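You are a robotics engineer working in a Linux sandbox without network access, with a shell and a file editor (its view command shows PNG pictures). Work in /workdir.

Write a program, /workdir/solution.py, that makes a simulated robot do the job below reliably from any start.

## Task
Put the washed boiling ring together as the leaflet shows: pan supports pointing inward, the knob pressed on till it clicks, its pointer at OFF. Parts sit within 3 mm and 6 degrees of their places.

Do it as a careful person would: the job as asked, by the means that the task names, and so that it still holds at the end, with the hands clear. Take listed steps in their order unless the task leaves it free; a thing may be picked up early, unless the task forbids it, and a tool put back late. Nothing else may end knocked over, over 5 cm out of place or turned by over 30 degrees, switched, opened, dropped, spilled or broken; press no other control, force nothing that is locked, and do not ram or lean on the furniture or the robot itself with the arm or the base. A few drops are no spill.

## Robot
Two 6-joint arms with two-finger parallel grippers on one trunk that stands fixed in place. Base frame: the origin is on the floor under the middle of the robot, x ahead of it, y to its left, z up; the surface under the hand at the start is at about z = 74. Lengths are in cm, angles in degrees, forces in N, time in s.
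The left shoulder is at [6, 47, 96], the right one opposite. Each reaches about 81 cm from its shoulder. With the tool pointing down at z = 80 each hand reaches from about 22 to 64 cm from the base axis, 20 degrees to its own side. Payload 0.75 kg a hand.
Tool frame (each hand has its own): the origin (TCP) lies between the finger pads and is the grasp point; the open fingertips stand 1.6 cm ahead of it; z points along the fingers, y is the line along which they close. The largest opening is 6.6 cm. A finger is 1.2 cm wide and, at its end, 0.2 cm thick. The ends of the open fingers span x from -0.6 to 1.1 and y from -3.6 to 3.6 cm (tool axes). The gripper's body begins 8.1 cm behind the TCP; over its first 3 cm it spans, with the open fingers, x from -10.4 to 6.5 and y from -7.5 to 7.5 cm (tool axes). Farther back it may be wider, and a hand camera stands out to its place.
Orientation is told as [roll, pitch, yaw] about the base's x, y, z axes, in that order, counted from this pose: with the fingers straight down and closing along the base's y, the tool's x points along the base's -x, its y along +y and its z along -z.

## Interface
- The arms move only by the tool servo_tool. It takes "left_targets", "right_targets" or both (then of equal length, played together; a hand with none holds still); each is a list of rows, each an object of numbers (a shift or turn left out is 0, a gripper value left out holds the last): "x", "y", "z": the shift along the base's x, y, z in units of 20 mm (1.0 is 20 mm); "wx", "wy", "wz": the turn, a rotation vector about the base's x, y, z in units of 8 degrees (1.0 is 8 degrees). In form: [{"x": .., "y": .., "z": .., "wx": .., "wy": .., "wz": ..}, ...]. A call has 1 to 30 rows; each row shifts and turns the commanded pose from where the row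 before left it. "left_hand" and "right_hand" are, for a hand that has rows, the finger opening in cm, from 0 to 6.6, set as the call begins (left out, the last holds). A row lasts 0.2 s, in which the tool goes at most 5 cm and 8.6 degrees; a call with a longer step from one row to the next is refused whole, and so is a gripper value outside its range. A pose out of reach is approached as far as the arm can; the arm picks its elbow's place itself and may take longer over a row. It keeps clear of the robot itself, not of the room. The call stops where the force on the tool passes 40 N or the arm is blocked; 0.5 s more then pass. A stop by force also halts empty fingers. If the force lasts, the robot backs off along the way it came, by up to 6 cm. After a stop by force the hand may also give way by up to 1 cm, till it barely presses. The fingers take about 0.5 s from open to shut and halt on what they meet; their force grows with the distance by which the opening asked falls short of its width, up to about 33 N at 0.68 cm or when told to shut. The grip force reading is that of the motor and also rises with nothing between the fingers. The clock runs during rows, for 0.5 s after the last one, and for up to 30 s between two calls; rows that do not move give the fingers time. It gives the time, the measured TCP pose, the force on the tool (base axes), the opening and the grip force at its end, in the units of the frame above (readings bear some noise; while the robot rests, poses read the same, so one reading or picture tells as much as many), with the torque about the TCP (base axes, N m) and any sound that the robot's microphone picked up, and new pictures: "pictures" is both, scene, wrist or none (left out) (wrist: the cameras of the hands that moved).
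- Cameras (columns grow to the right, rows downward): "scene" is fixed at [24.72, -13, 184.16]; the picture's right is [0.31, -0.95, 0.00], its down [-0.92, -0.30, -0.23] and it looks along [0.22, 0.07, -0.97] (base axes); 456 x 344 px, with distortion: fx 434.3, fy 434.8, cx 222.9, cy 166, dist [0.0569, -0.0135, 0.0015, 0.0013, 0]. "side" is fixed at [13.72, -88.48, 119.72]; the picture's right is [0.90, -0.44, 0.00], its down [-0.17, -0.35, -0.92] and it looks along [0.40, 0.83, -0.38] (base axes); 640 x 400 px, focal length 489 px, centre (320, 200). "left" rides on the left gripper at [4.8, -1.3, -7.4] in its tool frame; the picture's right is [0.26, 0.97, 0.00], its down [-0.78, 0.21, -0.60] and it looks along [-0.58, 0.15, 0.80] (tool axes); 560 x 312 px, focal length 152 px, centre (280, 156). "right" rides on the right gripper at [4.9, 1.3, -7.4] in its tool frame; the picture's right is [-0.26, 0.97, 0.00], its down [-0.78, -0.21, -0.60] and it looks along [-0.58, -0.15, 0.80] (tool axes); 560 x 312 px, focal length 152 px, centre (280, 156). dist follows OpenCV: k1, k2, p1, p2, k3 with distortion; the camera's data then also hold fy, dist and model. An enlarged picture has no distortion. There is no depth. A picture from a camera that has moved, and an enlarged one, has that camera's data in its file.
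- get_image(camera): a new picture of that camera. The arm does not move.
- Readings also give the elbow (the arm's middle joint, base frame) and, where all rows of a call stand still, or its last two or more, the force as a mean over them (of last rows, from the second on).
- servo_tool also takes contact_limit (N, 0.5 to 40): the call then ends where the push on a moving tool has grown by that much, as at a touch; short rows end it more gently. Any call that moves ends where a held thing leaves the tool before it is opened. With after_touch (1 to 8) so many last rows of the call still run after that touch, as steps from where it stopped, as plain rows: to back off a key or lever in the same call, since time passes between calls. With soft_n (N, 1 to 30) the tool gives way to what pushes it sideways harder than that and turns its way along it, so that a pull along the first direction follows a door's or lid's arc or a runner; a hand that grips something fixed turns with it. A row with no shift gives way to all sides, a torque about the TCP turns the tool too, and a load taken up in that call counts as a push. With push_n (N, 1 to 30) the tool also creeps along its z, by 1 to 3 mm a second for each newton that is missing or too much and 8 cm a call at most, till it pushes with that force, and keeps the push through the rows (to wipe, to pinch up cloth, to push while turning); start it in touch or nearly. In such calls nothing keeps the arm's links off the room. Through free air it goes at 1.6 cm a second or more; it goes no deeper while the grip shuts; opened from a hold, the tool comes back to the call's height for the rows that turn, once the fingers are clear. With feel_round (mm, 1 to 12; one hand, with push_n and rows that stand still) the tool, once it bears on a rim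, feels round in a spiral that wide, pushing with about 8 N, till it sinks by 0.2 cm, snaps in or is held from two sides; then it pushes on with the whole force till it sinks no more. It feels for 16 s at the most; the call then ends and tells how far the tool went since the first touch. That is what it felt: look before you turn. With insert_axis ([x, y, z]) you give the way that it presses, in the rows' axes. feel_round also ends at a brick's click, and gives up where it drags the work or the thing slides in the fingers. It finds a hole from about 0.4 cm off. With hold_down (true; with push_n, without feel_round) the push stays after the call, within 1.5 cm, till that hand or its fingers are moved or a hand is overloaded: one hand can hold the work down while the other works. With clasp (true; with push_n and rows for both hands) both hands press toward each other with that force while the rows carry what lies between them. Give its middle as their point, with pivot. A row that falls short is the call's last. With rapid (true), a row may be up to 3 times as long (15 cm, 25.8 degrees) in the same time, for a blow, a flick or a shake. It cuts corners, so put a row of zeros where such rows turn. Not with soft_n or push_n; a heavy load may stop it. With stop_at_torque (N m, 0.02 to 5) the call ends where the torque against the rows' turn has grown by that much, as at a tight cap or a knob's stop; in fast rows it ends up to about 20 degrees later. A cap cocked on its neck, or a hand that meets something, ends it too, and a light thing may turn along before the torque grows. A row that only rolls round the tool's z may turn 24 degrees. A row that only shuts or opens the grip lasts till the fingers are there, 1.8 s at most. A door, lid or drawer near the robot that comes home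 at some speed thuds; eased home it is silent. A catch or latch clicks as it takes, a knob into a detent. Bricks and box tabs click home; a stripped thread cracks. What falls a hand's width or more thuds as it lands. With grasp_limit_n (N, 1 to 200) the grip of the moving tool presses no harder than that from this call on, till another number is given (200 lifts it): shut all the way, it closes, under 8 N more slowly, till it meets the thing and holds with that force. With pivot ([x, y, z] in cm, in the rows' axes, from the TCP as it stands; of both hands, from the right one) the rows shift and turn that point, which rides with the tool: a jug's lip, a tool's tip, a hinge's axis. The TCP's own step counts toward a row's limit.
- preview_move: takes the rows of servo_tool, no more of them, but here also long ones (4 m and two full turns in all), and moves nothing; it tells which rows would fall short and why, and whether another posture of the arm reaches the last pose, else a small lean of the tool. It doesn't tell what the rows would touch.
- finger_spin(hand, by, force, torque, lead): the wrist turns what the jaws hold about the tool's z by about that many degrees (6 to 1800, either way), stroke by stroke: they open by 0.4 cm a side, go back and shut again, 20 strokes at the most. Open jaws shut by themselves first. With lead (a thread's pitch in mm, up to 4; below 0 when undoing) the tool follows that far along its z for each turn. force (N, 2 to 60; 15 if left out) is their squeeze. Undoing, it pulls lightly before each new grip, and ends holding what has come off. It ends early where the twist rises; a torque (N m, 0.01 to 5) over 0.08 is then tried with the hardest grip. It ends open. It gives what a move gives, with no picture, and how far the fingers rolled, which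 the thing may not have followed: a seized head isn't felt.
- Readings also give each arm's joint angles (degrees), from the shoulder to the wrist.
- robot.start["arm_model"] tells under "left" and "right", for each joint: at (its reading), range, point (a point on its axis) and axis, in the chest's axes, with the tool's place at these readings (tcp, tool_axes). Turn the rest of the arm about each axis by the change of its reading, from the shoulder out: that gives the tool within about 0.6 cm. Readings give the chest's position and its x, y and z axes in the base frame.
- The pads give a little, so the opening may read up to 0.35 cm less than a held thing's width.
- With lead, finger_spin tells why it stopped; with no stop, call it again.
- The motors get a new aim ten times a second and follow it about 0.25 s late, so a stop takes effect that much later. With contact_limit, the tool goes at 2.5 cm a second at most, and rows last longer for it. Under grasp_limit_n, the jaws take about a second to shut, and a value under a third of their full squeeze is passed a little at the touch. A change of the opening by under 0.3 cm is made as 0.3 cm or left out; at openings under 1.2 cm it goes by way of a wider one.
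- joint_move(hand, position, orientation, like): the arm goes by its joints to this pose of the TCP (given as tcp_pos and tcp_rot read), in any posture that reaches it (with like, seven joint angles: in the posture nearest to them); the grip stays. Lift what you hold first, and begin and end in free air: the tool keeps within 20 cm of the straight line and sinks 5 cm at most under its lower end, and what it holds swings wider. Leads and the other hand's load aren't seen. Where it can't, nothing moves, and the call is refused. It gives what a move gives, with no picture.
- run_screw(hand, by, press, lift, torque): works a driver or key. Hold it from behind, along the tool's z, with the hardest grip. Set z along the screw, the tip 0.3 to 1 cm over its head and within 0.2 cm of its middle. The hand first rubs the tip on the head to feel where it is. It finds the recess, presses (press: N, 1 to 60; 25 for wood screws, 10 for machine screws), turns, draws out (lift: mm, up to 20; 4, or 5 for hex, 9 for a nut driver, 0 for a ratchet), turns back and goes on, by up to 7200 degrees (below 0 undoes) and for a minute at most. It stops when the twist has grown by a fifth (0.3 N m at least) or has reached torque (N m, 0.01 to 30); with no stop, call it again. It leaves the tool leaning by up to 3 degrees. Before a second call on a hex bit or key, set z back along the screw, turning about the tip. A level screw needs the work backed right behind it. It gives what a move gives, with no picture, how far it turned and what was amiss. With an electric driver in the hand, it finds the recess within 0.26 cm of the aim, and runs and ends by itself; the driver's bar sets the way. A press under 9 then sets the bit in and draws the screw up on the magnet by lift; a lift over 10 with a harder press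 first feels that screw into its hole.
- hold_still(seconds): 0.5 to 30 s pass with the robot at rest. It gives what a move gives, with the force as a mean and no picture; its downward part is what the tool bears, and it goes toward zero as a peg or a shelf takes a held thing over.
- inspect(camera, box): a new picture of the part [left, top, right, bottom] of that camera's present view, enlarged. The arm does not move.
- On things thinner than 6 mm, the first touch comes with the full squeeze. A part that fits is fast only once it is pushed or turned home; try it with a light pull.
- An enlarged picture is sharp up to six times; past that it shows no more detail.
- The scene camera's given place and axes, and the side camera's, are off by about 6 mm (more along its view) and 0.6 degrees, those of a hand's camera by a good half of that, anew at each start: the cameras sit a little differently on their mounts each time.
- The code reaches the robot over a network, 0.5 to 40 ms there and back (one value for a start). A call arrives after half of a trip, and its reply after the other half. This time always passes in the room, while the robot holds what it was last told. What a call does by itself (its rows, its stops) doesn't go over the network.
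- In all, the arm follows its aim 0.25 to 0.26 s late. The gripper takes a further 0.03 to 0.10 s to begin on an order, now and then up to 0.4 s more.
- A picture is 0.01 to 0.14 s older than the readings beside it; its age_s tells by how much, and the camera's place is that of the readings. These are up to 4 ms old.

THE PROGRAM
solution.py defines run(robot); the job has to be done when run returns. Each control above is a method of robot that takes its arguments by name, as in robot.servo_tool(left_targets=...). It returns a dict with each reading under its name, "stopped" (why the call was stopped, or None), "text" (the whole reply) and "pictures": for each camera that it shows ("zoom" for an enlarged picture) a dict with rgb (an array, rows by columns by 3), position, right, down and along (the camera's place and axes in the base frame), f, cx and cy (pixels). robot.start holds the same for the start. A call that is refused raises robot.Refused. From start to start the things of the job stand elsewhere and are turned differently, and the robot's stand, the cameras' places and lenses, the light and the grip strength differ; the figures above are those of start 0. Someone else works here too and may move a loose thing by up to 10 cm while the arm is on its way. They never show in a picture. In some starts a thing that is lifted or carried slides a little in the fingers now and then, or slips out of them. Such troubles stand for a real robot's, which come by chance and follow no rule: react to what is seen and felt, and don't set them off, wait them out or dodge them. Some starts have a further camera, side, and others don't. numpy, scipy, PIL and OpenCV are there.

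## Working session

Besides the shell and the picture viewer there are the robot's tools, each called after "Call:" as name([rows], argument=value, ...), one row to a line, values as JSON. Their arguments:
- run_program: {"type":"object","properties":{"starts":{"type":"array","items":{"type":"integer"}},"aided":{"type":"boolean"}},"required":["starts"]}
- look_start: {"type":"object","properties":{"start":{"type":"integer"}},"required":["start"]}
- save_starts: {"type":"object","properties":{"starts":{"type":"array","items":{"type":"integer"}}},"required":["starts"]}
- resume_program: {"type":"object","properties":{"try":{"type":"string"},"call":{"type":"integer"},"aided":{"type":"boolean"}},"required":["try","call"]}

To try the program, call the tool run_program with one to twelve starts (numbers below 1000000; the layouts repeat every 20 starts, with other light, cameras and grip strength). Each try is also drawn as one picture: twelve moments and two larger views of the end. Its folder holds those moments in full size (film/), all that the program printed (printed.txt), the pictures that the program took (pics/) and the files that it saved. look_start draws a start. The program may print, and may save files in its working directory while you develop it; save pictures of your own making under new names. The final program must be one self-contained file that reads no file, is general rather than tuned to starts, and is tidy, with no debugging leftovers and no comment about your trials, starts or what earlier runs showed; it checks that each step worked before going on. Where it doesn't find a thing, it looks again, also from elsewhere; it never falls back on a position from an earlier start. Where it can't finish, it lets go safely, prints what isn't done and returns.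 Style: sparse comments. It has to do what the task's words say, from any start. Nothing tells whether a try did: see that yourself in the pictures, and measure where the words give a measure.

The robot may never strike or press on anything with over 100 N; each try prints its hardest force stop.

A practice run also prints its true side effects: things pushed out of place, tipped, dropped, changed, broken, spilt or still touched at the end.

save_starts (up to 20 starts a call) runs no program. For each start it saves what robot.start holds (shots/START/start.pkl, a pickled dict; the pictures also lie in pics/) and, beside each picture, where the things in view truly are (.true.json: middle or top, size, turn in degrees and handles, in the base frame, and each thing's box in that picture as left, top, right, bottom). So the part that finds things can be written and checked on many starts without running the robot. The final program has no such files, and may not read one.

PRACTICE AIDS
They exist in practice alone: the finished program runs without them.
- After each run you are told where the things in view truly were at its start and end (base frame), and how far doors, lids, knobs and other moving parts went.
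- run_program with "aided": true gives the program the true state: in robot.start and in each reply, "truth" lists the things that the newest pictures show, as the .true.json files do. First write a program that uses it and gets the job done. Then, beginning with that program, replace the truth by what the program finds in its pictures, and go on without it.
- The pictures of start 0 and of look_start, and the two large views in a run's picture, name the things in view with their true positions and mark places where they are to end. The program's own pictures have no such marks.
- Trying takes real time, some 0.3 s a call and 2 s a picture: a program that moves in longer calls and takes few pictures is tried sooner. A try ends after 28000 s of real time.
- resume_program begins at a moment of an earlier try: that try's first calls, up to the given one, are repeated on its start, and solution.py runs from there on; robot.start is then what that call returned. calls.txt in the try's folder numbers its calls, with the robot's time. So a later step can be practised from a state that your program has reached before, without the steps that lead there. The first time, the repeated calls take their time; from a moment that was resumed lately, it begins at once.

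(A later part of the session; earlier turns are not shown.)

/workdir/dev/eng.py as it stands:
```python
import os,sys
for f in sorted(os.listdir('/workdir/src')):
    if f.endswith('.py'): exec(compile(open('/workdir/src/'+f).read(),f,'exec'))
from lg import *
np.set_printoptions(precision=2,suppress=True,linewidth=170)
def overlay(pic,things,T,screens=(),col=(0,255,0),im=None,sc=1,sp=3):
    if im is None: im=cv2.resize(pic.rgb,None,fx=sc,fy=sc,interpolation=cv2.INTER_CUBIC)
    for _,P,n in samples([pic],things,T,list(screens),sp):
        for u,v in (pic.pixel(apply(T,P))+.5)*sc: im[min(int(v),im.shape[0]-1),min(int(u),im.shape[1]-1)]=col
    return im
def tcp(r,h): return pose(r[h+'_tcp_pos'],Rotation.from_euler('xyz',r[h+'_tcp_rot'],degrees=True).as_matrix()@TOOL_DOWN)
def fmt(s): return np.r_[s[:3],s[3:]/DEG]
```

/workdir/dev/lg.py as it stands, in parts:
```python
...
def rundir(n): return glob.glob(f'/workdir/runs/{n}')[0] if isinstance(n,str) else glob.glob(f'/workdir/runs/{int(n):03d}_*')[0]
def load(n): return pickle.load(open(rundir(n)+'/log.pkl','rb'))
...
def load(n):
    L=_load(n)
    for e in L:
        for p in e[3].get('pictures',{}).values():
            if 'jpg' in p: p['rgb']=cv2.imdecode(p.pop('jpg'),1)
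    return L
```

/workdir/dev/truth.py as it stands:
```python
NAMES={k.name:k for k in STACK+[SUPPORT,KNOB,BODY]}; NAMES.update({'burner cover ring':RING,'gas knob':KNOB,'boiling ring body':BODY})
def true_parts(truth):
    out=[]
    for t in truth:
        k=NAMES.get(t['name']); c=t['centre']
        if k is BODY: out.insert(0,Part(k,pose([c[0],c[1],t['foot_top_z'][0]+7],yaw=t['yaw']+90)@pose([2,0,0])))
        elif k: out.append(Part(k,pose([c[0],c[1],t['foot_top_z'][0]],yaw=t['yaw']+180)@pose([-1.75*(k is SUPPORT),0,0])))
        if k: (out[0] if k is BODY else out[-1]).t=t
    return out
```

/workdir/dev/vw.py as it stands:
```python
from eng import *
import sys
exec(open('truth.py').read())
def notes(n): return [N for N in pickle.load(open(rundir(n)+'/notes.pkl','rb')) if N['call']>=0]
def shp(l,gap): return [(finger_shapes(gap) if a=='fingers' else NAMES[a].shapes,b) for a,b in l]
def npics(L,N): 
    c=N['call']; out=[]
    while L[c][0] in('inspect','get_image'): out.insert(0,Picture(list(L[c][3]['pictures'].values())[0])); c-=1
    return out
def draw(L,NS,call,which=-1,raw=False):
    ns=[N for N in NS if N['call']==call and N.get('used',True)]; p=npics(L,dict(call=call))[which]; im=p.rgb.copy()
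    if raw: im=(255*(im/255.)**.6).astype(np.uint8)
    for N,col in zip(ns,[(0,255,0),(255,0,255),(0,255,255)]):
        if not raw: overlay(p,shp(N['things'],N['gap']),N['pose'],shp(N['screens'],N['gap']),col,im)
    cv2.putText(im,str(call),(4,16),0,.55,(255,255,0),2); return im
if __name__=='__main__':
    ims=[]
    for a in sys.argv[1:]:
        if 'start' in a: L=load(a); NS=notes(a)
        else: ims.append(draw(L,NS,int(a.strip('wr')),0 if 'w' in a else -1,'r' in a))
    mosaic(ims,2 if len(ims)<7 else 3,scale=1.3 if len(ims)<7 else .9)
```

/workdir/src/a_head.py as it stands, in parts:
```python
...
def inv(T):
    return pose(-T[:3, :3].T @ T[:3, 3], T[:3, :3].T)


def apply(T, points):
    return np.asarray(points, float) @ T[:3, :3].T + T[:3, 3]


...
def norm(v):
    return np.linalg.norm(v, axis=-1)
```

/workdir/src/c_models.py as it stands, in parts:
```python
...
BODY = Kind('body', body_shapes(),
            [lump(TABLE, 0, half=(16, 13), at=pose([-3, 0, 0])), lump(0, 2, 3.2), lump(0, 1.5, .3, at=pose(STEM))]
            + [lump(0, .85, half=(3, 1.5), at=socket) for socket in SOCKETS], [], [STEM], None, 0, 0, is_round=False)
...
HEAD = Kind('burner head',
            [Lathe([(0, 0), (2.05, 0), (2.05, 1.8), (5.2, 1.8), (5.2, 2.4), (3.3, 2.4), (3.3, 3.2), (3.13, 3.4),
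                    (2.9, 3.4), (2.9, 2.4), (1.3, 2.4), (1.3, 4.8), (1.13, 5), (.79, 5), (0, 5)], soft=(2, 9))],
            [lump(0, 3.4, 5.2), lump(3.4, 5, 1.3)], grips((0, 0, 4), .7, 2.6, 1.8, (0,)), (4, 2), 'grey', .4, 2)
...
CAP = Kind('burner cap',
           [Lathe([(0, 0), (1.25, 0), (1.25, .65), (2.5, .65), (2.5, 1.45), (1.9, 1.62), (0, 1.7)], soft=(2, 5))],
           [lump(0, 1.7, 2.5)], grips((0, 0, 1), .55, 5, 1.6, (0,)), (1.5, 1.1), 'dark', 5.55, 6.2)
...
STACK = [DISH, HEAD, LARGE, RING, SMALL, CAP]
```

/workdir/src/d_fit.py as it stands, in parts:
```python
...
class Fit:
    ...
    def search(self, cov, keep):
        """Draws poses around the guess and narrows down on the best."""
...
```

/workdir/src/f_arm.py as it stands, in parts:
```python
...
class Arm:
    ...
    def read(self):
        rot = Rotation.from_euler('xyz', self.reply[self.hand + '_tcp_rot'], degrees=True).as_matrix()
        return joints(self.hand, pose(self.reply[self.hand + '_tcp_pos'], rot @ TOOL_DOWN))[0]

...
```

```bash
cd /workdir/dev; cat > q2.py <<'E'
from vw import *
L=load('023_start2')
for t in L[0][3]['truth']: print({k:v for k,v in t.items() if k not in('box',)})
E
python q2.py | cut -c1-330; for s in 0 2 3 4 5; do echo == $s; grep -v '   body' ../runs/023_start$s/dbg.txt | awk '/TAKE small/,/TAKE pan/' | cut -c1-190; done
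```

```text
{'name': 'boiling ring body', 'centre': [50.1, 1.6, 78.5], 'size': [26.0, 34.0, 9.0], 'yaw': -93.0, 'tilt': 0, 'foot_top_z': [74.0, 83.0]}
{'name': 'pan support', 'centre': [28.1, -31.9, 78.1], 'size': [8.5, 2.0, 8.3], 'yaw': -96.0, 'tilt': 0, 'foot_top_z': [74.0, 82.3]}
{'name': 'pan support', 'centre': [37.6, -31.3, 78.1], 'size': [8.5, 2.0, 8.3], 'yaw': -86.0, 'tilt': 0, 'foot_top_z': [74.0, 82.3]}
{'name': 'pan support', 'centre': [46.4, -31.7, 78.1], 'size': [8.5, 2.0, 8.3], 'yaw': -114.0, 'tilt': 0, 'foot_top_z': [74.0, 82.3]}
{'name': 'pan support', 'centre': [63.9, -31.0, 78.1], 'size': [8.5, 2.0, 8.3], 'yaw': -116.0, 'tilt': 0, 'foot_top_z': [74.0, 82.3]}
{'name': 'drip dish', 'centre': [33.9, 26.8, 74.9], 'size': [16.4, 16.4, 1.8], 'yaw': -170.0, 'tilt': 0, 'foot_top_z': [74.0, 75.8]}
{'name': 'burner head', 'centre': [63.6, 24.0, 76.5], 'size': [10.4, 10.4, 5.0], 'yaw': -177.0, 'tilt': 0, 'foot_top_z': [74.0, 79.0]}
{'name': 'large flame crown', 'centre': [35.4, -20.1, 75.1], 'size': [10.4, 10.4, 2.2], 'yaw': -89.0, 'tilt': 0, 'foot_top_z': [74.0, 76.2]}
{'name': 'burner cover ring', 'centre': [56.5, -20.0, 74.4], 'size': [11.0, 11.0, 0.9], 'yaw': -90.0, 'tilt': 0, 'foot_top_z': [74.0, 74.9]}
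{'name': 'small flame crown', 'centre': [53.9, 35.1, 75.7], 'size': [4.6, 4.6, 3.4], 'yaw': -153.0, 'tilt': 0, 'foot_top_z': [74.0, 77.4]}
{'name': 'burner cap', 'centre': [67.8, 35.6, 74.8], 'size': [5.0, 5.0, 1.7], 'yaw': 140.0, 'tilt': 0, 'foot_top_z': [74.0, 75.7]}
{'name': 'gas knob', 'centre': [44.5, -17.1, 75.1], 'size': [3.8, 3.8, 2.2], 'yaw': -90.0, 'tilt': 0, 'foot_top_z': [74.0, 76.2]}
== 0
TAKE small flame crown left lean -35 w 4.6 cost 1.9 at [59.27 26.88 73.90] tilt 0.1 yaw -0.0 #250 t=363
   part #255 m=0.71 n=302 q=0.59/0.59 d[-0.1 0.0 0.1 0.1 0.1 0.0] [13.49 35.08 -6.99] tilt 0.1 yaw -1.7  TRUE c[13.32 35.14 -5.30] err[0.18 -0.06 0.01] tilt 0
   part #259 m=0.70 n=330 q=0.60/0.60 d[-0.0 -0.0 0.0 0.0 0.0 -0.0] [13.48 35.07 -6.97] tilt 0.2 yaw -1.7  TRUE c[13.32 35.14 -5.30] err[0.17 -0.07 0.03] tilt 0
   load #267 m=0.70 n=371 q=0.59/0.59 d[-0.0 -0.0 -0.0 -0.1 -0.0 -0.0] gap 4.52 [13.33 35.13 -4.49] tilt 0.4 yaw 28.4  TRUE c[13.12 35.24 -2.80] err[0.22 -0.11 0.01] tilt 0
 SEAT [0.00 0.00 2.80] tilt 0.0 yaw -60.0 #267
   load #272 m=0.75 n=223 q=0.57/0.57 d[-0.0 -0.0 -0.0 -0.0 0.2 0.0] gap 4.52 [0.16 -0.07 10.30] tilt 0.8 yaw -59.9  TRUE c[0.20 -0.14 12.00] err[-0.06 0.06 -0.00] tilt 1
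   load #276 m=0.71 n=266 q=0.57/0.57 d[-0.0 0.0 0.0 0.0 -0.1 -0.0] gap 4.52 [-0.01 0.26 5.94] tilt 0.9 yaw -60.0  TRUE c[0.00 0.27 7.60] err[-0.01 -0.03 0.04] tilt 0
   load #280 m=0.72 n=253 q=0.58/0.58 d[0.0 -0.0 -0.0 -0.0 0.1 0.0] gap 4.52 [0.07 0.03 6.17] tilt 0.2 yaw -59.9  TRUE c[0.10 0.06 7.80] err[-0.03 -0.03 0.07] tilt 0
   dip #284 short -0.09 F [-8 11 -2]
   pressed #285 [0.03 -0.01 0.22] F [0 1 3]
   load #288 m=0.59 n=352 q=0.47/0.47 d[-0.0 0.0 0.0 -0.0 0.0 0.0] gap 4.52 [0.08 0.01 2.83] tilt 1.0 yaw -60.1  TRUE c[0.10 -0.04 4.50] err[0.01 0.03 0.03] tilt 0
   CHECK small flame crown OK #296 m=0.66 n=252 q=0.56/0.56 d[0.1 0.1 0.0 -0.1 0.2 -0.0] [0.08 -0.02 2.83] tilt 0.3 yaw -60.0  TRUE c[0.10 -0.04 4.50] err[-0.01 0.01 0.03] tilt 0
TAKE burner cap left lean -35 w 5.0 cost 1.5 at [68.12 27.42 73.93] tilt 0.0 yaw 0.0 #296 t=420
   part #301 m=0.98 n=56 q=0.89/0.89 d[-0.2 0.1 0.0 0.1 0.0 0.0] [22.33 35.36 -6.97] tilt 0.1 yaw -1.8  TRUE c[22.12 35.58 -6.20] err[0.20 -0.22 0.08] tilt 0
   part #305 m=0.83 n=240 q=0.59/0.59 d[0.1 0.1 0.0 -0.1 -0.6 0.0] [22.45 35.40 -6.97] tilt 0.5 yaw -1.8  TRUE c[22.12 35.58 -6.20] err[0.31 -0.18 0.08] tilt 0
   settle False #311 [-0.06 0.06 -0.22]
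   load #316 m=0.80 n=279 q=0.54/0.55 d[0.0 0.0 0.1 0.2 -1.1 0.0] gap 4.88 [22.23 35.48 -4.69] tilt 1.0 yaw -1.7  TRUE c[21.93 35.69 -3.90] err[0.29 -0.22 0.06] tilt 1
 SEAT [0.00 0.00 5.55] tilt 0.0 yaw -60.0 #316
   load #321 m=0.80 n=141 q=0.54/0.50 d[-0.0 0.0 -0.0 0.1 -0.1 0.0] gap 4.82 [0.03 -0.40 10.56] tilt 0.7 yaw -60.2  TRUE c[-0.11 -0.33 11.30] err[0.13 -0.05 0.11] tilt 0
   load #325 m=0.83 n=218 q=0.58/0.58 d[-0.0 0.0 0.0 0.1 -0.2 0.0] gap 4.82 [0.18 0.35 6.70] tilt 0.6 yaw -60.0  TRUE c[0.11 0.36 7.40] err[0.08 -0.02 0.15] tilt 2
   load #330 m=0.87 n=213 q=0.57/0.57 d[0.0 0.0 -0.0 0.1 0.0 0.0] gap 4.82 [0.12 -0.09 6.94] tilt 0.4 yaw -59.9  TRUE c[-0.00 -0.03 7.70] err[0.11 -0.05 0.09] tilt 1
   dip #334 short 0.26 F [-5 6 1]
   pressed #335 [0.11 -0.03 0.26] F [2 -3 7]
   load #338 m=0.74 n=265 q=0.49/0.49 d[-0.0 -0.0 0.0 0.0 -0.2 0.0] gap 4.82 [0.18 -0.08 5.64] tilt 0.3 yaw -59.9  TRUE c[0.10 -0.04 6.40] err[0.08 -0.05 0.09] tilt 1
   CHECK burner cap OK #346 m=0.83 n=199 q=0.66/0.66 d[-0.0 0.0 0.0 -0.1 -0.0 -0.0] [0.02 0.05 5.59] tilt 0.1 yaw -60.0  TRUE c[0.00 0.07 6.40] err[0.02 -0.02 0.04] tilt 0
TAKE pan support right lean -7 w 0.8 cost 0.2 at [46.80 -39.87 73.97] tilt 0.5 yaw 81.6 #349 t=491
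== 2
TAKE small flame crown left lean -28 w 4.6 cost 1.0 at [53.52 35.08 73.95] tilt 0.0 yaw 0.0 #248 t=379
   part #253 m=0.70 n=312 q=0.59/0.59 d[0.0 -0.2 0.0 0.1 0.3 -0.0] [-0.05 33.56 -7.01] tilt 0.2 yaw 3.4  TRUE c[0.04 33.65 -5.30] err[-0.08 -0.10 -0.01] tilt 0
   part #257 m=0.69 n=325 q=0.59/0.59 d[-0.0 -0.0 -0.0 -0.1 -0.0 -0.0] [-0.06 33.54 -7.02] tilt 0.2 yaw 3.4  TRUE c[0.04 33.65 -5.30] err[-0.10 -0.11 -0.02] tilt 0
   load #264 m=0.69 n=330 q=0.60/0.60 d[0.0 0.0 0.0 -0.0 0.1 0.0] gap 4.41 [0.03 33.56 -3.95] tilt 0.2 yaw 43.5  TRUE c[0.14 33.66 -2.30] err[-0.11 -0.09 0.05] tilt 0
 SEAT [0.00 0.00 2.80] tilt 0.0 yaw -40.0 #264
   load #269 m=0.68 n=228 q=0.55/0.55 d[-0.0 0.0 -0.0 0.0 0.2 0.0] gap 4.41 [-0.40 0.09 8.38] tilt 1.9 yaw -40.1  TRUE c[-0.30 0.09 10.00] err[-0.09 -0.06 0.08] tilt 2
   load #273 m=0.67 n=240 q=0.54/0.55 d[0.0 0.0 -0.0 0.0 -0.0 0.0] gap 4.41 [0.20 0.14 6.63] tilt 0.1 yaw -39.6  TRUE c[0.30 0.12 8.30] err[-0.09 0.02 0.03] tilt 0
   load #279 m=0.66 n=254 q=0.54/0.54 d[0.0 -0.0 -0.0 -0.0 -0.0 -0.0] gap 4.41 [0.03 -0.10 5.93] tilt 0.4 yaw -40.2  TRUE c[0.11 -0.09 7.60] err[-0.07 -0.02 0.03] tilt 0
   dip #280 short 0.55 F [-6 5 -0]
   load #283 m=0.69 n=269 q=0.55/0.55 d[-0.0 0.0 0.0 0.0 0.0 -0.0] gap 4.41 [0.06 0.00 5.02] tilt 1.0 yaw -40.1  TRUE c[0.10 0.01 6.70] err[-0.02 -0.02 0.02] tilt 1
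   SAID #284 ['the left tool went since the first touch: [-0.23, 0.04, -0.09]'] F [8 -10 8]
   load #288 m=0.66 n=287 q=0.53/0.47 d[-0.0 0.0 0.1 0.1 0.0 0.0] gap 4.41 [-0.11 0.01 2.84] tilt 0.2 yaw -41.8  TRUE c[-0.20 0.09 4.50] err[0.10 -0.09 0.04] tilt 0
   CHECK small flame crown OK #296 m=0.67 n=281 q=0.56/0.57 d[0.1 -0.1 0.0 0.5 0.4 -0.0] [-0.02 -0.11 2.84] tilt 0.6 yaw -40.0  TRUE c[-0.10 0.10 4.50] err[0.09 -0.23 0.04] tilt 0
TAKE burner cap left lean -28 w 5.0 cost 0.7 at [67.44 35.60 73.99] tilt 0.0 yaw 0.0 #296 t=453
   part #301 m=0.96 n=89 q=0.82/0.82 d[-0.1 -0.3 -0.0 -0.1 0.0 -0.0] [13.92 34.62 -7.03] tilt 0.1 yaw 3.3  TRUE c[13.90 34.88 -6.20] err[0.02 -0.26 0.02] tilt 0
   part #305 m=0.85 n=225 q=0.64/0.64 d[0.1 0.0 -0.0 0.5 -0.4 -0.0] [14.00 34.64 -7.07] tilt 0.6 yaw 3.3  TRUE c[13.90 34.88 -6.20] err[0.10 -0.24 -0.02] tilt 0
   load #313 m=0.93 n=259 q=0.56/0.56 d[-0.0 0.0 0.1 0.0 -0.5 0.0] gap 4.87 [13.51 34.88 -5.27] tilt 0.7 yaw 3.3  TRUE c[13.38 35.15 -4.40] err[0.13 -0.28 -0.02] tilt 1
 SEAT [0.00 0.00 5.55] tilt 0.0 yaw -40.0 #313
   load #318 m=0.86 n=166 q=0.57/0.61 d[-0.0 0.0 -0.0 0.2 -0.6 -0.0] gap 4.83 [-0.53 -0.34 10.24] tilt 1.6 yaw -38.6  TRUE c[-0.80 0.06 11.00] err[0.26 -0.43 0.09] tilt 1
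   load #322 m=0.91 n=191 q=0.59/0.59 d[0.0 0.0 -0.0 0.2 -0.1 -0.0] gap 4.83 [0.32 0.02 7.51] tilt 0.8 yaw -39.4  TRUE c[0.09 0.31 8.30] err[0.22 -0.29 0.06] tilt 0
   load #326 m=0.89 n=212 q=0.56/0.56 d[0.0 0.0 -0.0 0.1 -0.1 -0.0] gap 4.83 [0.08 -0.23 6.62] tilt 0.0 yaw -40.2  TRUE c[-0.20 0.09 7.50] err[0.28 -0.32 -0.03] tilt 1
   dip #334 short 0.41 F [-5 4 0]
   pressed #335 [0.12 -0.02 0.20] F [-1 3 4]
   load #338 m=0.91 n=238 q=0.58/0.59 d[-0.0 -0.0 0.0 -0.1 0.1 -0.0] gap 4.83 [0.12 -0.11 5.54] tilt 0.3 yaw -40.2  TRUE c[-0.11 0.20 6.40] err[0.23 -0.31 -0.01] tilt 1
   CHECK burner cap OK #346 m=0.97 n=215 q=0.72/0.72 d[0.1 -0.0 0.1 -0.1 0.3 -0.0] [0.04 -0.08 5.66] tilt 0.3 yaw -40.0  TRUE c[-0.11 0.20 6.40] err[0.15 -0.28 0.11] tilt 0
TAKE pan support right lean -14 w 0.8 cost 0.2 at [45.09 -33.61 73.97] tilt 0.1 yaw 65.7 #348 t=519
== 3
TAKE small flame crown left lean -28 w 4.6 cost 1.0 at [54.48 35.37 73.95] tilt 0.1 yaw 0.0 #250 t=380
   part #255 m=0.70 n=302 q=0.57/0.57 d[-0.2 -0.1 -0.0 -0.2 0.8 -0.0] [2.95 33.32 -7.06] tilt 0.8 yaw -1.2  TRUE c[3.36 33.23 -5.30] err[-0.39 0.10 -0.06] tilt 0
   part #259 m=0.66 n=330 q=0.57/0.58 d[0.0 -0.0 0.1 0.2 -0.0 -0.0] [2.96 33.31 -7.00] tilt 0.7 yaw -1.2  TRUE c[3.36 33.23 -5.30] err[-0.38 0.08 0.00] tilt 0
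   load #268 m=0.69 n=361 q=0.57/0.57 d[0.0 -0.0 0.0 -0.1 -0.5 -0.0] gap 4.44 [3.05 33.37 -4.04] tilt 0.3 yaw 38.5  TRUE c[3.47 33.33 -2.40] err[-0.40 0.04 0.06] tilt 0
 SEAT [0.00 0.00 2.80] tilt 0.0 yaw -50.0 #268
   load #273 m=0.66 n=245 q=0.48/0.48 d[0.0 0.0 -0.0 0.0 0.2 0.0] gap 4.44 [-0.18 0.01 8.23] tilt 1.3 yaw -50.3  TRUE c[-0.20 -0.06 9.90] err[0.02 0.03 0.03] tilt 1
   load #277 m=0.68 n=257 q=0.49/0.50 d[0.0 0.0 -0.0 0.0 -0.0 -0.0] gap 4.44 [0.18 0.13 6.64] tilt 0.1 yaw -50.0  TRUE c[0.11 0.13 8.30] err[0.08 0.00 0.04] tilt 0
   load #281 m=0.69 n=269 q=0.51/0.50 d[-0.0 0.0 0.0 0.0 -0.0 -0.0] gap 4.44 [0.05 -0.12 6.01] tilt 0.2 yaw -50.0  TRUE c[-0.00 -0.17 7.70] err[0.05 0.05 0.01] tilt 1
   dip #282 short -0.01 F [1 -2 2]
   pressed #283 [0.08 -0.02 0.25] F [2 -3 5]
   load #286 m=0.64 n=329 q=0.49/0.49 d[-0.0 0.0 0.0 0.1 0.3 0.0] gap 4.40 [0.02 -0.07 2.85] tilt 0.1 yaw -49.8  TRUE c[-0.00 -0.07 4.50] err[0.02 -0.00 0.05] tilt 1
   CHECK small flame crown OK #294 m=0.69 n=295 q=0.52/0.52 d[0.1 -0.0 0.0 -0.3 -0.1 0.0] [0.05 -0.12 2.82] tilt 0.3 yaw -50.0  TRUE c[-0.00 -0.07 4.50] err[0.05 -0.04 0.02] tilt 0
TAKE burner cap left lean -28 w 5.0 cost 0.7 at [65.52 29.98 74.02] tilt 0.1 yaw 0.0 #294 t=434
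   part #299 m=0.97 n=71 q=0.84/0.84 d[-0.2 -0.1 0.0 -0.1 0.1 -0.0] [14.02 27.61 -6.98] tilt 0.1 yaw -1.4  TRUE c[14.17 27.55 -6.20] err[-0.15 0.06 0.07] tilt 0
   part #303 m=0.86 n=233 q=0.62/0.62 d[0.1 0.1 0.0 0.3 -0.3 0.0] [14.11 27.70 -6.95] tilt 0.2 yaw -1.4  TRUE c[14.17 27.55 -6.20] err[-0.06 0.15 0.10] tilt 0
   load #311 m=0.81 n=256 q=0.53/0.53 d[0.0 0.0 -0.0 0.2 -0.9 -0.0] gap 4.88 [13.93 27.92 -4.40] tilt 0.7 yaw -1.7  TRUE c[13.98 27.76 -3.60] err[-0.06 0.16 0.05] tilt 1
 SEAT [0.00 0.00 5.55] tilt 0.0 yaw -50.0 #311
   load #316 m=0.76 n=168 q=0.47/0.48 d[-0.0 0.0 -0.0 0.0 0.5 -0.0] gap 4.88 [-0.01 -0.23 10.53] tilt 0.4 yaw -50.1  TRUE c[-0.11 -0.27 11.40] err[0.09 0.03 -0.02] tilt 1
   load #320 m=0.74 n=197 q=0.46/0.46 d[-0.0 -0.0 0.0 0.0 0.0 0.0] gap 4.88 [0.36 0.11 7.52] tilt 0.3 yaw -49.9  TRUE c[0.21 0.12 8.30] err[0.16 -0.01 0.07] tilt 1
   load #326 m=0.76 n=226 q=0.46/0.44 d[0.0 0.0 -0.0 -0.1 -0.1 -0.0] gap 4.88 [0.17 -0.13 6.57] tilt 0.3 yaw -49.9  TRUE c[0.10 -0.07 7.40] err[0.07 -0.06 0.02] tilt 1
   dip #329 short 0.67 F [-4 2 1]
   load #332 m=0.79 n=226 q=0.47/0.47 d[-0.0 -0.0 0.0 -0.1 -0.1 0.0] gap 4.88 [0.22 -0.12 6.03] tilt 0.4 yaw -50.0  TRUE c[0.10 -0.07 6.90] err[0.12 -0.05 -0.02] tilt 1
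   SAID #333 ['the left tool went since the first touch: [-0.26, 0.31, -0.1]'] F [10 -9 10]
   load #337 m=0.75 n=231 q=0.45/0.46 d[-0.0 -0.0 0.1 -0.1 -0.6 -0.0] gap 4.88 [-0.02 0.01 5.53] tilt 1.0 yaw -50.2  TRUE c[-0.29 0.24 6.40] err[0.25 -0.23 -0.02] tilt 1
   CHECK burner cap OK #345 m=0.78 n=199 q=0.62/0.63 d[0.2 -0.1 0.1 0.0 0.3 0.0] [0.02 -0.19 5.66] tilt 0.3 yaw -50.0  TRUE c[-0.10 -0.07 6.40] err[0.12 -0.13 0.11] tilt 0
TAKE pan support right lean -14 w 0.8 cost 0.2 at [50.84 -33.97 74.05] tilt 0.2 yaw 95.4 #347 t=516
== 4
TAKE small flame crown left lean -21 w 4.6 cost 0.8 at [69.13 36.14 73.82] tilt 0.1 yaw 0.0 #261 t=371
   part #266 m=0.70 n=325 q=0.54/0.55 d[-0.1 -0.3 -0.2 0.3 0.6 -0.0] [18.36 34.56 -7.17] tilt 0.5 yaw 2.9  TRUE c[18.62 34.24 -5.30] err[-0.24 0.31 -0.17] tilt 0
   part #270 m=0.70 n=344 q=0.54/0.54 d[-0.0 -0.0 0.1 -0.1 -0.4 0.0] [18.33 34.56 -7.13] tilt 0.1 yaw 2.9  TRUE c[18.62 34.24 -5.30] err[-0.29 0.31 -0.13] tilt 0
   load #278 m=0.68 n=363 q=0.50/0.50 d[-0.1 -0.0 0.0 -0.0 -0.1 0.0] gap 4.49 [18.06 34.47 -4.45] tilt 0.1 yaw -7.3  TRUE c[18.52 34.14 -2.60] err[-0.45 0.33 -0.15] tilt 0
 SEAT [0.00 0.00 2.80] tilt 0.0 yaw -40.0 #278
Looking again: the left arm stopped: stopped in row 8 (left hand): the held thing left the tool; the commanded pose is now the measured one.
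  view #295 found 7 of 7
SURVEY #295 t=404 knob [43.8 -16.8 75.0]; ner cap [54.5 34.4 74.7]; e crown [67.8 32.0 75.5]; support [30.2 -32.7 78.0]; support [39.3 -32.1 78.0]; support [53.6 -33.0 78.0]; support [45.9 -
TAKE small flame crown left lean -21 w 4.6 cost 0.7 at [67.77 32.05 73.80] tilt 0.1 yaw 0.0 #295 t=404
   part #300 m=0.73 n=328 q=0.56/0.56 d[-0.1 -0.2 -0.1 -0.0 0.4 -0.0] [17.13 30.49 -7.13] tilt 0.3 yaw 2.9  TRUE c[17.36 30.19 -5.30] err[-0.22 0.29 -0.13] tilt 0
   part #304 m=0.69 n=339 q=0.53/0.53 d[-0.0 -0.0 0.1 0.0 -0.3 -0.0] [17.09 30.49 -7.07] tilt 0.1 yaw 2.9  TRUE c[17.36 30.19 -5.30] err[-0.26 0.29 -0.07] tilt 0
   load #315 m=0.67 n=356 q=0.51/0.51 d[-0.1 0.0 0.0 0.2 0.1 -0.0] gap 4.40 [16.72 30.63 -4.62] tilt 1.0 yaw -7.1  TRUE c[17.05 30.28 -2.90] err[-0.31 0.33 -0.02] tilt 1
 SEAT [0.00 0.00 2.80] tilt 0.0 yaw -40.0 #315
   load #320 m=0.65 n=256 q=0.46/0.45 d[-0.0 0.0 -0.0 0.0 0.2 -0.0] gap 4.42 [-0.36 -0.41 8.17] tilt 0.9 yaw -40.4  TRUE c[-0.28 -0.44 9.90] err[-0.06 0.01 -0.03] tilt 0
   load #324 m=0.66 n=261 q=0.47/0.47 d[0.0 0.0 -0.0 0.0 -0.1 0.0] gap 4.42 [0.19 0.18 6.65] tilt 0.4 yaw -39.9  TRUE c[0.20 0.18 8.40] err[-0.01 0.02 -0.05] tilt 1
   settle False #328 [0.07 0.13 0.34]
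   load #331 m=0.67 n=277 q=0.47/0.47 d[0.0 -0.0 0.0 -0.0 -0.1 0.0] gap 4.42 [0.05 0.11 5.75] tilt 0.3 yaw -39.9  TRUE c[0.10 0.17 7.50] err[-0.04 -0.07 -0.05] tilt 0
   dip #338 short 0.26 F [-4 4 -0]
   pressed #339 [0.02 -0.10 0.19] F [2 -2 5]
   load #342 m=0.73 n=323 q=0.54/0.53 d[-0.0 -0.0 0.0 -0.0 0.0 -0.0] gap 4.42 [0.02 -0.08 2.80] tilt 0.2 yaw -39.9  TRUE c[0.11 -0.13 4.50] err[-0.09 0.05 -0.00] tilt 0
   CHECK small flame crown OK #350 m=0.69 n=297 q=0.50/0.48 d[0.1 -0.0 -0.0 0.1 -0.2 -0.0] [0.04 -0.08 2.77] tilt 0.2 yaw -40.0  TRUE c[0.11 -0.13 4.50] err[-0.07 0.05 -0.03] tilt 0
TAKE burner cap left lean -21 w 5.0 cost 0.5 at [54.53 34.36 73.83] tilt 0.0 yaw 0.0 #350 t=490
   part #354 m=0.94 n=169 q=0.73/0.73 d[-0.0 -0.4 -0.1 -0.5 -0.4 -0.0] [3.86 31.88 -7.06] tilt 0.5 yaw 2.9  TRUE c[4.19 31.94 -6.20] err[-0.33 -0.05 -0.01] tilt 0
   part #358 m=0.93 n=230 q=0.63/0.63 d[-0.0 -0.0 -0.0 0.0 0.3 0.0] [3.84 31.88 -7.06] tilt 0.4 yaw 2.9  TRUE c[4.19 31.94 -6.20] err[-0.35 -0.05 -0.01] tilt 0
   load #369 m=0.84 n=255 q=0.52/0.52 d[0.0 0.0 0.0 0.2 -0.4 0.0] gap 4.82 [3.53 32.07 -4.61] tilt 0.5 yaw -57.0  TRUE c[3.88 32.12 -3.70] err[-0.35 -0.05 -0.06] tilt 0
 SEAT [0.00 0.00 5.55] tilt 0.0 yaw -40.0 #369
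   load #374 m=0.86 n=180 q=0.52/0.53 d[-0.0 -0.0 0.0 0.0 0.3 -0.0] gap 4.82 [-0.26 0.38 9.72] tilt 2.6 yaw -40.1  TRUE c[-0.21 0.36 10.60] err[-0.01 0.01 -0.03] tilt 3
   load #378 m=0.91 n=203 q=0.49/0.49 d[-0.0 -0.0 0.0 -0.0 -0.0 0.0] gap 4.82 [0.24 -0.16 7.49] tilt 0.5 yaw -40.1  TRUE c[0.31 -0.12 8.30] err[-0.06 -0.04 0.04] tilt 1
   load #384 m=0.85 n=193 q=0.46/0.46 d[-0.0 0.0 0.0 0.0 -0.0 0.0] gap 4.82 [0.12 -0.14 6.92] tilt 0.3 yaw -39.9  TRUE c[0.11 -0.13 7.80] err[0.01 -0.01 -0.03] tilt 0
   dip #385 short 0.46 F [-4 3 2]
   pressed #386 [-0.02 0.01 0.17] F [11 -12 -0]
   load #389 m=0.81 n=230 q=0.46/0.46 d[-0.0 0.0 0.0 -0.0 -0.1 0.0] gap 4.82 [-0.01 -0.03 5.56] tilt 0.4 yaw -39.8  TRUE c[0.00 -0.03 6.40] err[-0.01 -0.00 0.01] tilt 1
   CHECK burner cap OK #397 m=0.90 n=212 q=0.59/0.59 d[-0.0 -0.1 -0.0 0.1 -0.6 0.0] [-0.04 -0.04 5.54] tilt 0.6 yaw -40.0  TRUE c[0.00 -0.03 6.40] err[-0.05 -0.01 -0.01] tilt 0
TAKE pan support right lean -7 w 0.8 cost 0.2 at [53.60 -34.77 73.83] tilt 0.4 yaw 90.2 #398 t=553
== 5
TAKE small flame crown left lean -28 w 4.6 cost 1.0 at [65.02 20.67 73.85] tilt 0.1 yaw 0.0 #240 t=365
   part #245 m=0.69 n=320 q=0.59/0.59 d[0.0 0.1 -0.0 -0.1 0.0 0.0] [12.67 19.84 -7.06] tilt 0.1 yaw 0.9  TRUE c[12.56 19.86 -5.30] err[0.12 -0.02 -0.06] tilt 0
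   part #249 m=0.69 n=336 q=0.59/0.59 d[-0.0 0.0 0.0 0.0 -0.0 0.0] [12.64 19.87 -7.05] tilt 0.0 yaw 0.9  TRUE c[12.56 19.86 -5.30] err[0.09 0.01 -0.05] tilt 0
   load #258 m=0.67 n=347 q=0.57/0.57 d[0.1 -0.0 -0.0 -0.1 -0.6 0.0] gap 4.48 [12.45 19.97 -4.65] tilt 0.3 yaw -38.8  TRUE c[12.45 19.96 -2.90] err[0.00 0.02 -0.05] tilt 0
 SEAT [0.00 0.00 2.80] tilt 0.0 yaw -40.0 #258
   load #263 m=0.67 n=233 q=0.55/0.54 d[-0.0 -0.0 -0.0 -0.0 0.2 0.0] gap 4.48 [-0.25 -0.63 8.66] tilt 0.7 yaw -39.8  TRUE c[-0.19 -0.47 10.40] err[-0.04 -0.17 -0.04] tilt 1
   load #267 m=0.71 n=270 q=0.58/0.58 d[0.0 0.0 -0.0 -0.0 0.0 -0.0] gap 4.48 [0.12 0.36 6.01] tilt 1.0 yaw -40.0  TRUE c[0.09 0.44 7.70] err[0.05 -0.09 0.01] tilt 0
   load #273 m=0.73 n=272 q=0.58/0.59 d[0.0 0.0 -0.0 -0.0 -0.0 -0.0] gap 4.48 [0.04 -0.09 5.84] tilt 0.4 yaw -40.0  TRUE c[-0.00 0.03 7.60] err[0.05 -0.12 -0.06] tilt 1
   dip #274 short 0.56 F [-5 5 -1]
   load #277 m=0.69 n=287 q=0.57/0.50 d[-0.0 -0.0 0.0 -0.0 -0.1 0.0] gap 4.48 [0.01 0.02 5.14] tilt 0.6 yaw -40.0  TRUE c[-0.00 0.13 6.90] err[0.03 -0.12 -0.06] tilt 1
   load #281 m=0.66 n=343 q=0.53/0.53 d[-0.2 0.0 0.2 0.3 1.1 0.0] gap 4.42 [0.04 0.08 3.02] tilt 0.8 yaw -39.9  TRUE c[-0.10 0.13 4.80] err[0.12 -0.04 -0.08] tilt 1
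   CHECK small flame crown OK #289 m=0.69 n=275 q=0.56/0.56 d[-0.0 0.1 -0.0 -0.1 0.0 -0.0] [0.02 0.06 2.77] tilt 0.1 yaw -40.0  TRUE c[-0.10 0.13 4.50] err[0.12 -0.07 -0.03] tilt 0
TAKE burner cap left lean -28 w 5.0 cost 0.8 at [57.57 39.46 73.87] tilt 0.1 yaw -0.0 #289 t=433
   part #294 m=0.91 n=140 q=0.71/0.71 d[-0.2 0.1 -0.0 0.0 -0.1 0.0] [4.93 38.36 -7.03] tilt 0.1 yaw 0.9  TRUE c[4.73 38.42 -6.20] err[0.20 -0.06 0.02] tilt 0
   part #298 m=0.97 n=244 q=0.67/0.67 d[0.1 0.0 0.0 0.5 0.0 0.0] [4.98 38.36 -7.03] tilt 0.4 yaw 0.9  TRUE c[4.73 38.42 -6.20] err[0.25 -0.07 0.02] tilt 0
   load #307 m=0.72 n=260 q=0.46/0.46 d[0.0 0.0 0.0 0.3 -0.3 -0.0] gap 4.90 [4.77 38.45 -4.24] tilt 0.8 yaw 41.0  TRUE c[4.53 38.52 -3.40] err[0.25 -0.08 0.01] tilt 0
 SEAT [0.00 0.00 5.55] tilt 0.0 yaw -40.0 #307
   load #312 m=0.85 n=182 q=0.56/0.59 d[0.0 0.0 -0.0 0.1 -0.4 0.0] gap 4.90 [-0.67 0.01 9.92] tilt 2.6 yaw -40.6  TRUE c[-0.90 0.02 10.80] err[0.23 -0.05 -0.03] tilt 3
   load #316 m=0.87 n=190 q=0.59/0.60 d[-0.0 0.0 0.0 0.1 -0.1 0.0] gap 4.90 [0.23 0.37 7.40] tilt 0.5 yaw -39.8  TRUE c[0.09 0.44 8.20] err[0.15 -0.07 0.05] tilt 1
   load #320 m=0.88 n=204 q=0.59/0.59 d[0.0 0.0 -0.0 0.0 -0.0 0.0] gap 4.90 [0.04 -0.08 6.75] tilt 0.0 yaw -40.2  TRUE c[-0.20 -0.07 7.60] err[0.24 -0.01 -0.00] tilt 1
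   dip #322 short 0.14 F [-6 7 2]
   load #325 m=0.88 n=236 q=0.56/0.55 d[0.0 -0.0 0.0 -0.2 -0.6 0.0] gap 4.90 [0.07 0.12 5.48] tilt 0.4 yaw -39.8  TRUE c[-0.10 0.13 6.40] err[0.18 -0.02 -0.07] tilt 1
   CHECK burner cap OK #333 m=0.89 n=214 q=0.73/0.73 d[-0.2 0.1 -0.0 -0.2 -0.3 -0.0] [-0.06 0.20 5.52] tilt 0.4 yaw -40.0  TRUE c[-0.10 0.13 6.40] err[0.04 0.07 -0.03] tilt 0
TAKE pan support right lean -7 w 0.8 cost 0.2 at [29.39 -33.79 73.88] tilt 0.1 yaw 101.9 #335 t=495
```

```bash
cd /workdir/dev; cat > stack.py <<'E'
import sys,re,pickle
from eng import *
exec(open('truth.py').read())
for n in sys.argv[1:]:
    L=pickle.load(open(rundir(n)+'/log.pkl','rb')); print('==',n)
    calls=[int(re.search(r'#(\d+)',l).group(1)) for l in open(rundir(n)+'/dbg.txt') if 'CHECK' in l]
    last=None
    for c in calls:
        tp=true_parts(L[c-1][3].get('truth',[]))
        B=[t for t in tp if t.kind is BODY]
        if not B: continue
        B=B[0]; s=f"body {B.t['centre'][:2]} "
        for k in STACK:
            for t in tp:
                if t.kind is k:
                    p=apply(inv(B.pose),t.t['centre'])
                    if norm(p[:2])<2: s+=f" {k.name.split()[0][:5] if k not in (HEAD,CAP) else k.name[-4:]} {p[0]:.2f},{p[1]:.2f}"
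        if s!=last: print(c,s)
        last=s
E
python stack.py 023_start0 023_start2 023_start3 023_start4 023_start5
```

```text
== 023_start0
89 body [44.8, -9.1]  drip -0.00,-0.13
143 body [44.8, -9.1]  drip -0.00,-0.13 head -0.00,-0.03
188 body [44.8, -9.1]  drip -0.00,-0.13 head 0.10,-0.04 large 0.10,0.06
249 body [44.8, -9.1]  drip -0.00,-0.13 head 0.10,0.06 large -0.00,-0.03 cover 0.10,-0.14
296 body [44.8, -9.1]  drip -0.00,-0.13 head -0.00,-0.03 large -0.00,-0.03 cover -0.00,-0.13 small 0.10,-0.04
346 body [44.8, -9.1]  drip -0.00,-0.13 head 0.00,0.07 large -0.00,-0.03 cover -0.00,-0.03 small 0.00,0.07  cap 0.00,0.07
== 023_start2
86 body [50.1, 1.6]  drip 0.00,0.00
139 body [50.1, 1.6]  drip 0.00,0.00 head 0.10,0.01
193 body [50.1, 1.6]  drip 0.00,0.00 head 0.10,0.01 large 0.11,-0.09
247 body [50.1, 1.6]  drip 0.00,0.00 head 0.10,0.01 large 0.11,-0.09 cover 0.00,0.00
296 body [50.1, 1.6]  drip 0.00,0.00 head -0.10,0.10 large -0.11,0.20 cover -0.11,0.30 small -0.10,0.10
346 body [50.1, 1.6]  drip 0.00,0.00 head -0.10,0.10 large -0.11,0.20 cover -0.11,0.30 small -0.10,0.10  cap -0.11,0.20
== 023_start3
102 body [50.4, 2.3]  drip -0.00,-0.07
151 body [50.4, 2.3]  drip -0.00,-0.07 head 0.10,-0.07
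200 body [50.4, 2.3]  drip -0.00,-0.07 head -0.00,-0.07 large -0.00,-0.07
248 body [50.4, 2.3]  drip -0.00,-0.07 head -0.00,-0.07 large -0.00,-0.17 cover -0.00,-0.07
294 body [50.4, 2.3]  drip -0.00,-0.07 head -0.00,-0.07 large -0.00,-0.17 cover -0.00,-0.07 small -0.00,-0.07
345 body [50.4, 2.3]  drip -0.00,-0.07 head -0.09,0.13 large -0.10,0.03 cover -0.19,0.14 small -0.10,0.03  cap -0.10,-0.07
== 023_start4
92 body [47.2, 2.6]  drip -0.10,-0.03
140 body [47.2, 2.6]  drip -0.10,-0.03 head 0.10,-0.03
190 body [47.2, 2.6]  drip -0.10,-0.03 head 0.00,-0.03 large 0.00,-0.03
259 body [47.2, 2.6]  drip -0.10,-0.03 head 0.00,-0.03 large 0.00,-0.03 cover 0.10,0.07
350 body [47.2, 2.6]  drip -0.10,-0.03 head 0.10,-0.03 large 0.00,-0.03 cover 0.10,0.07 small 0.11,-0.13
397 body [47.2, 2.6]  drip -0.10,-0.03 head 0.10,-0.03 large 0.00,-0.03 cover 0.10,0.07 small -0.00,0.07  cap 0.00,-0.03
== 023_start5
92 body [49.9, 1.1]  drip -0.10,-0.17
144 body [49.9, 1.1]  drip -0.10,-0.17 head 0.00,-0.07
189 body [49.9, 1.1]  drip -0.10,-0.17 head 0.10,0.04 large 0.10,-0.06
238 body [49.9, 1.1]  drip -0.10,-0.17 head -0.00,0.03 large -0.00,0.23 cover -0.00,0.13
289 body [49.9, 1.1]  drip -0.10,-0.17 head -0.10,0.03 large -0.10,0.13 cover -0.00,0.13 small -0.10,0.13
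333 body [49.9, 1.1]  drip -0.10,-0.17 head -0.10,0.03 large -0.10,0.13 cover -0.00,0.13 small -0.10,0.13  cap -0.10,0.13
664 body [49.9, 1.0]  drip -0.10,-0.10 head -0.10,0.10 large -0.10,0.20 cover -0.10,0.10 small -0.10,0.10  cap -0.20,0.20
```

```bash
cd /workdir/dev; for s in 0 2 3 4 5; do echo == $s; grep -v '   body' ../runs/023_start$s/dbg.txt | awk '/TAKE/{n=$2" "$3; next} /SEAT/{on=1; printf "\n%s: ", n} /CHECK/{on=0} on&&/dip/{printf "dip %s; ", $4} on&&/pressed/{printf "pr %s; ", $5} on&&/SAID/{printf "SAID%s; ", (/hear/?"h":"")} on&&/load/{match($0,/gap [0-9.]+ \[[^]]*\]/); s=substr($0,RSTART+9,RLENGTH-9); printf "%s ", s}' | cut -c1-250; done
```

```text
== 0

drip dish: [0.03 0.30 4.97] [-0.10 -0.07 3.13] [0.05 -0.01 2.30] dip -0.28; pr 0.23]; [-0.01 -0.05 -0.01] 
burner head: [-0.29 -0.15 5.46] [0.03 0.26 2.77] [-0.13 -0.03 2.29] dip 0.52; pr 0.44]; [0.03 0.03 0.63] 
large flame: [0.04 -0.12 7.78] [-0.05 0.10 5.01] [0.05 0.09 4.25] dip -0.12; [-0.04 -0.12 3.05] 
cover ring: [-0.01 0.17 8.75] [0.08 -0.18 6.31] [-0.06 0.10 5.34] dip 0.27; [-0.11 -0.08 4.89] [-0.04 -0.04 5.82] [0.07 -0.00 5.66] dip 0.43; [0.06 -0.05 4.97] 
small flame: [0.16 -0.07 10.30] [-0.01 0.26 5.94] [0.07 0.03 6.17] dip -0.09; pr 0.22]; [0.08 0.01 2.83] 
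burner cap: [0.03 -0.40 10.56] [0.18 0.35 6.70] [0.12 -0.09 6.94] dip 0.26; pr 0.26]; [0.18 -0.08 5.64] 
pan support: [-8.61 -8.36 5.52] [-8.21 -8.15 2.21] [-8.16 -8.29 1.35] dip -0.10; [-8.38 -8.35 -0.10] 
pan support: [-8.19 8.10 7.37] [-8.33 8.15 1.73] [-8.23 8.33 1.44] dip 0.37; pr 0.03]; [-8.24 8.24 -0.06] 
pan support: [8.01 -8.64 4.59] [8.23 -8.53 1.73] [8.36 -8.19 1.39] dip 0.13; pr 0.08]; [8.43 -8.42 -0.20] 
pan support: [8.34 8.30 5.15] [8.51 8.22 2.38] [8.44 8.40 1.40] dip 0.50; pr 0.16]; [8.46 8.45 -0.10] 
knob right: [-15.65 -0.00 11.89] [-15.93 0.15 2.51] [-15.67 0.09 1.98] dip 0.23; pr 0.27]; SAIDh; [-15.80 0.03 -0.01] 
== 2

drip dish: [-0.12 0.01 4.78] [0.01 0.07 2.98] [0.00 -0.04 2.34] dip -0.04; pr 0.32]; [-0.04 -0.02 0.01] 
burner head: [-0.21 -0.16 5.86] [0.09 0.18 3.33] [0.47 -0.21 3.06] dip 0.65; [0.14 -0.08 1.84] [-0.00 -0.05 0.42] 
large flame: [-0.01 -0.37 9.07] [0.01 -0.06 4.97] [0.30 0.21 4.63] dip 0.10; [-0.06 -0.08 3.24] 
cover ring: [-0.14 0.09 10.05] [0.09 -0.15 6.03] [0.09 0.08 5.26] dip 0.34; [-0.06 0.06 4.91] 
small flame: [-0.40 0.09 8.38] [0.20 0.14 6.63] [0.03 -0.10 5.93] dip 0.55; [0.06 0.00 5.02] SAID; [-0.11 0.01 2.84] 
burner cap: [-0.53 -0.34 10.24] [0.32 0.02 7.51] [0.08 -0.23 6.62] dip 0.41; pr 0.20]; [0.12 -0.11 5.54] 
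pan support: [-8.92 -7.78 5.18] [-8.23 -8.47 2.18] [-8.25 -8.37 1.24] dip 0.14; pr 0.21]; [-8.26 -8.30 -0.06] 
pan support: [-8.73 8.43 14.98] [-7.68 8.43 2.10] [-8.25 8.24 1.31] dip 0.17; pr 0.40]; [-8.22 8.32 0.19] 
pan support: [8.33 -8.36 5.31] [8.22 -8.27 2.20] [8.31 -8.29 1.30] dip 0.44; pr 0.20]; [8.27 -8.30 -0.02] 
pan support: [8.51 -8.28 6.08] [8.30 -8.24 2.14] [8.24 -8.09 1.28] dip 0.50; pr 0.20]; [8.21 -8.20 -0.02] 
pan support: [9.00 8.13 11.60] [9.40 7.78 4.07] [8.57 8.22 1.91] dip 0.62; [8.29 8.25 0.66] SAID; [8.12 8.20 -0.07] 
pan support: [8.55 -8.32 6.15] [8.17 -8.27 2.23] [8.21 -8.08 1.29] dip 0.45; pr 0.38]; [8.32 -8.28 -0.02] 
knob right: [-16.17 -0.22 11.40] [-15.56 0.21 2.53] [-15.70 0.11 1.90] dip 0.32; pr 0.27]; SAIDh; [-15.81 -0.02 0.07] 
== 3

drip dish: [-0.28 0.27 4.76] [0.05 -0.12 3.29] [0.02 0.06 2.23] dip 0.50; pr 0.42]; [0.02 -0.05 0.20] 
burner head: [-0.09 -0.20 5.39] [0.06 0.13 3.15] [0.08 0.02 2.37] dip 0.55; [0.00 -0.15 1.80] [-0.01 -0.04 0.43] 
large flame: [-0.46 0.09 9.41] [0.14 -0.04 5.07] [0.11 0.04 4.38] dip -0.11; [0.04 -0.08 3.07] 
cover ring: [0.08 -0.02 8.84] [-0.06 -0.16 5.91] [0.14 -0.01 5.38] dip 0.22; [-0.00 -0.01 4.82] 
small flame: [-0.18 0.01 8.23] [0.18 0.13 6.64] [0.05 -0.12 6.01] dip -0.01; pr 0.25]; [0.02 -0.07 2.85] 
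burner cap: [-0.01 -0.23 10.53] [0.36 0.11 7.52] [0.17 -0.13 6.57] dip 0.67; [0.22 -0.12 6.03] SAID; [-0.02 0.01 5.53] 
pan support: [-8.72 -8.41 5.52] [-8.09 -8.19 2.10] [-8.30 -8.08 1.33] dip 0.50; pr 0.21]; [-8.22 -8.28 -0.08] 
pan support: [8.26 -7.97 6.13] [8.36 -8.22 2.24] [8.29 -8.21 1.14] dip 0.21; pr 0.17]; [8.37 -8.22 -0.04] 
pan support: [-8.83 8.23 15.78] [-8.13 8.44 2.10] [-8.37 8.35 1.11] dip 0.03; [-8.36 8.29 0.04] 
pan support: [10.65 8.90 15.28] [9.02 8.25 2.55] [8.43 8.19 1.28] dip 0.41; pr 0.38]; [8.25 8.12 0.04] 
knob right: [-16.16 -0.09 11.65] [-15.45 0.24 2.59] [-15.81 0.10 1.99] dip 0.19; pr 0.36]; SAIDh; [-15.73 0.09 0.28] 
== 4

drip dish: [-0.24 0.06 5.02] [0.10 0.13 3.18] [0.16 -0.11 2.51] dip 0.31; pr 0.13]; [-0.13 0.03 -0.11] 
burner head: [-0.08 -0.26 5.59] [-0.03 0.01 3.14] [-0.05 -0.13 2.52] dip 0.60; [0.11 -0.03 1.79] [0.00 -0.05 0.40] 
large flame: [-0.14 -0.42 7.75] [-0.07 0.05 5.10] [-0.05 -0.00 4.23] dip 0.10; [-0.05 -0.10 3.37] 
cover ring: [-0.05 0.15 8.85] [0.13 -0.07 6.13] [0.04 0.11 5.45] dip 0.79; [-0.05 0.05 5.38] [-0.01 0.15 6.45] [-0.10 -0.20 5.07] dip 0.27; [0.04 0.05 4.87] 
small flame: [16.72 30.63 -4.62] 
small flame: [-0.36 -0.41 8.17] [0.19 0.18 6.65] [0.05 0.11 5.75] dip 0.26; pr 0.19]; [0.02 -0.08 2.80] 
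burner cap: [-0.26 0.38 9.72] [0.24 -0.16 7.49] [0.12 -0.14 6.92] dip 0.46; pr 0.17]; [-0.01 -0.03 5.56] 
pan support: [-8.65 -8.21 5.94] [-8.15 -8.57 2.03] [-8.23 -8.10 1.48] dip -0.15; [-8.34 -8.41 -0.10] 
pan support: [-8.74 8.14 14.38] [-8.19 8.63 1.96] [-8.37 8.43 1.40] dip 0.46; pr 0.66]; [-8.26 8.42 0.48] [-8.35 8.41 -0.16] 
pan support: [8.15 -8.05 7.67] [8.54 -8.15 1.94] [8.30 -8.02 1.39] dip 0.16; pr 0.28]; [8.26 -8.12 -0.03] 
pan support: [8.77 8.13 13.05] [8.80 7.66 2.50] [8.44 8.21 1.48] dip 0.53; pr 0.03]; [8.26 8.33 -0.17] 
knob right: [-16.21 -0.27 11.35] [-15.59 0.40 2.52] [-15.82 0.07 1.74] dip 0.24; pr 0.28]; SAIDh; [-15.80 0.00 0.02] 
== 5

drip dish: [-0.40 0.15 4.87] [-0.04 0.00 2.93] [-0.01 -0.07 2.30] dip -0.28; pr 0.28]; [-0.13 -0.11 0.08] 
burner head: [-0.33 0.03 5.56] [0.15 0.10 3.10] [0.02 0.04 2.38] dip 0.58; [0.02 -0.11 1.78] [-0.01 -0.04 0.41] 
large flame: [0.00 -0.43 7.92] [-0.03 0.02 4.90] [0.04 0.08 4.20] dip 0.03; [-0.03 -0.21 3.20] 
cover ring: [-0.23 0.10 10.09] [0.15 -0.09 6.21] [0.17 0.07 5.56] dip 0.29; [0.09 -0.07 4.87] 
small flame: [-0.25 -0.63 8.66] [0.12 0.36 6.01] [0.04 -0.09 5.84] dip 0.56; [0.01 0.02 5.14] [0.04 0.08 3.02] 
burner cap: [-0.67 0.01 9.92] [0.23 0.37 7.40] [0.04 -0.08 6.75] dip 0.14; [0.07 0.12 5.48] 
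pan support: [-8.86 -8.62 4.60] [-8.33 -8.28 2.08] [-8.36 -8.34 1.01] dip -0.19; [-8.34 -8.38 -0.24] 
pan support: [8.44 -8.62 5.19] [8.47 -8.29 2.59] [8.29 -8.26 1.35] dip 0.24; pr 0.18]; [8.22 -8.31 -0.03] 
pan support: [-8.49 8.15 5.63] [-8.03 8.21 2.30] [-8.27 8.26 1.15] dip 0.03; [-8.42 8.33 0.04] 
pan support: [9.37 8.91 14.32] [9.24 7.85 2.87] [8.45 8.33 1.34] dip 0.02; [8.06 8.22 0.11] 
knob right: [-16.23 0.06 11.15] [-15.48 0.08 2.82] [-15.71 0.13 1.86] dip 0.57; [-15.83 -0.02 1.21] SAID; SAIDh; [-15.80 0.01 -0.01] 
```

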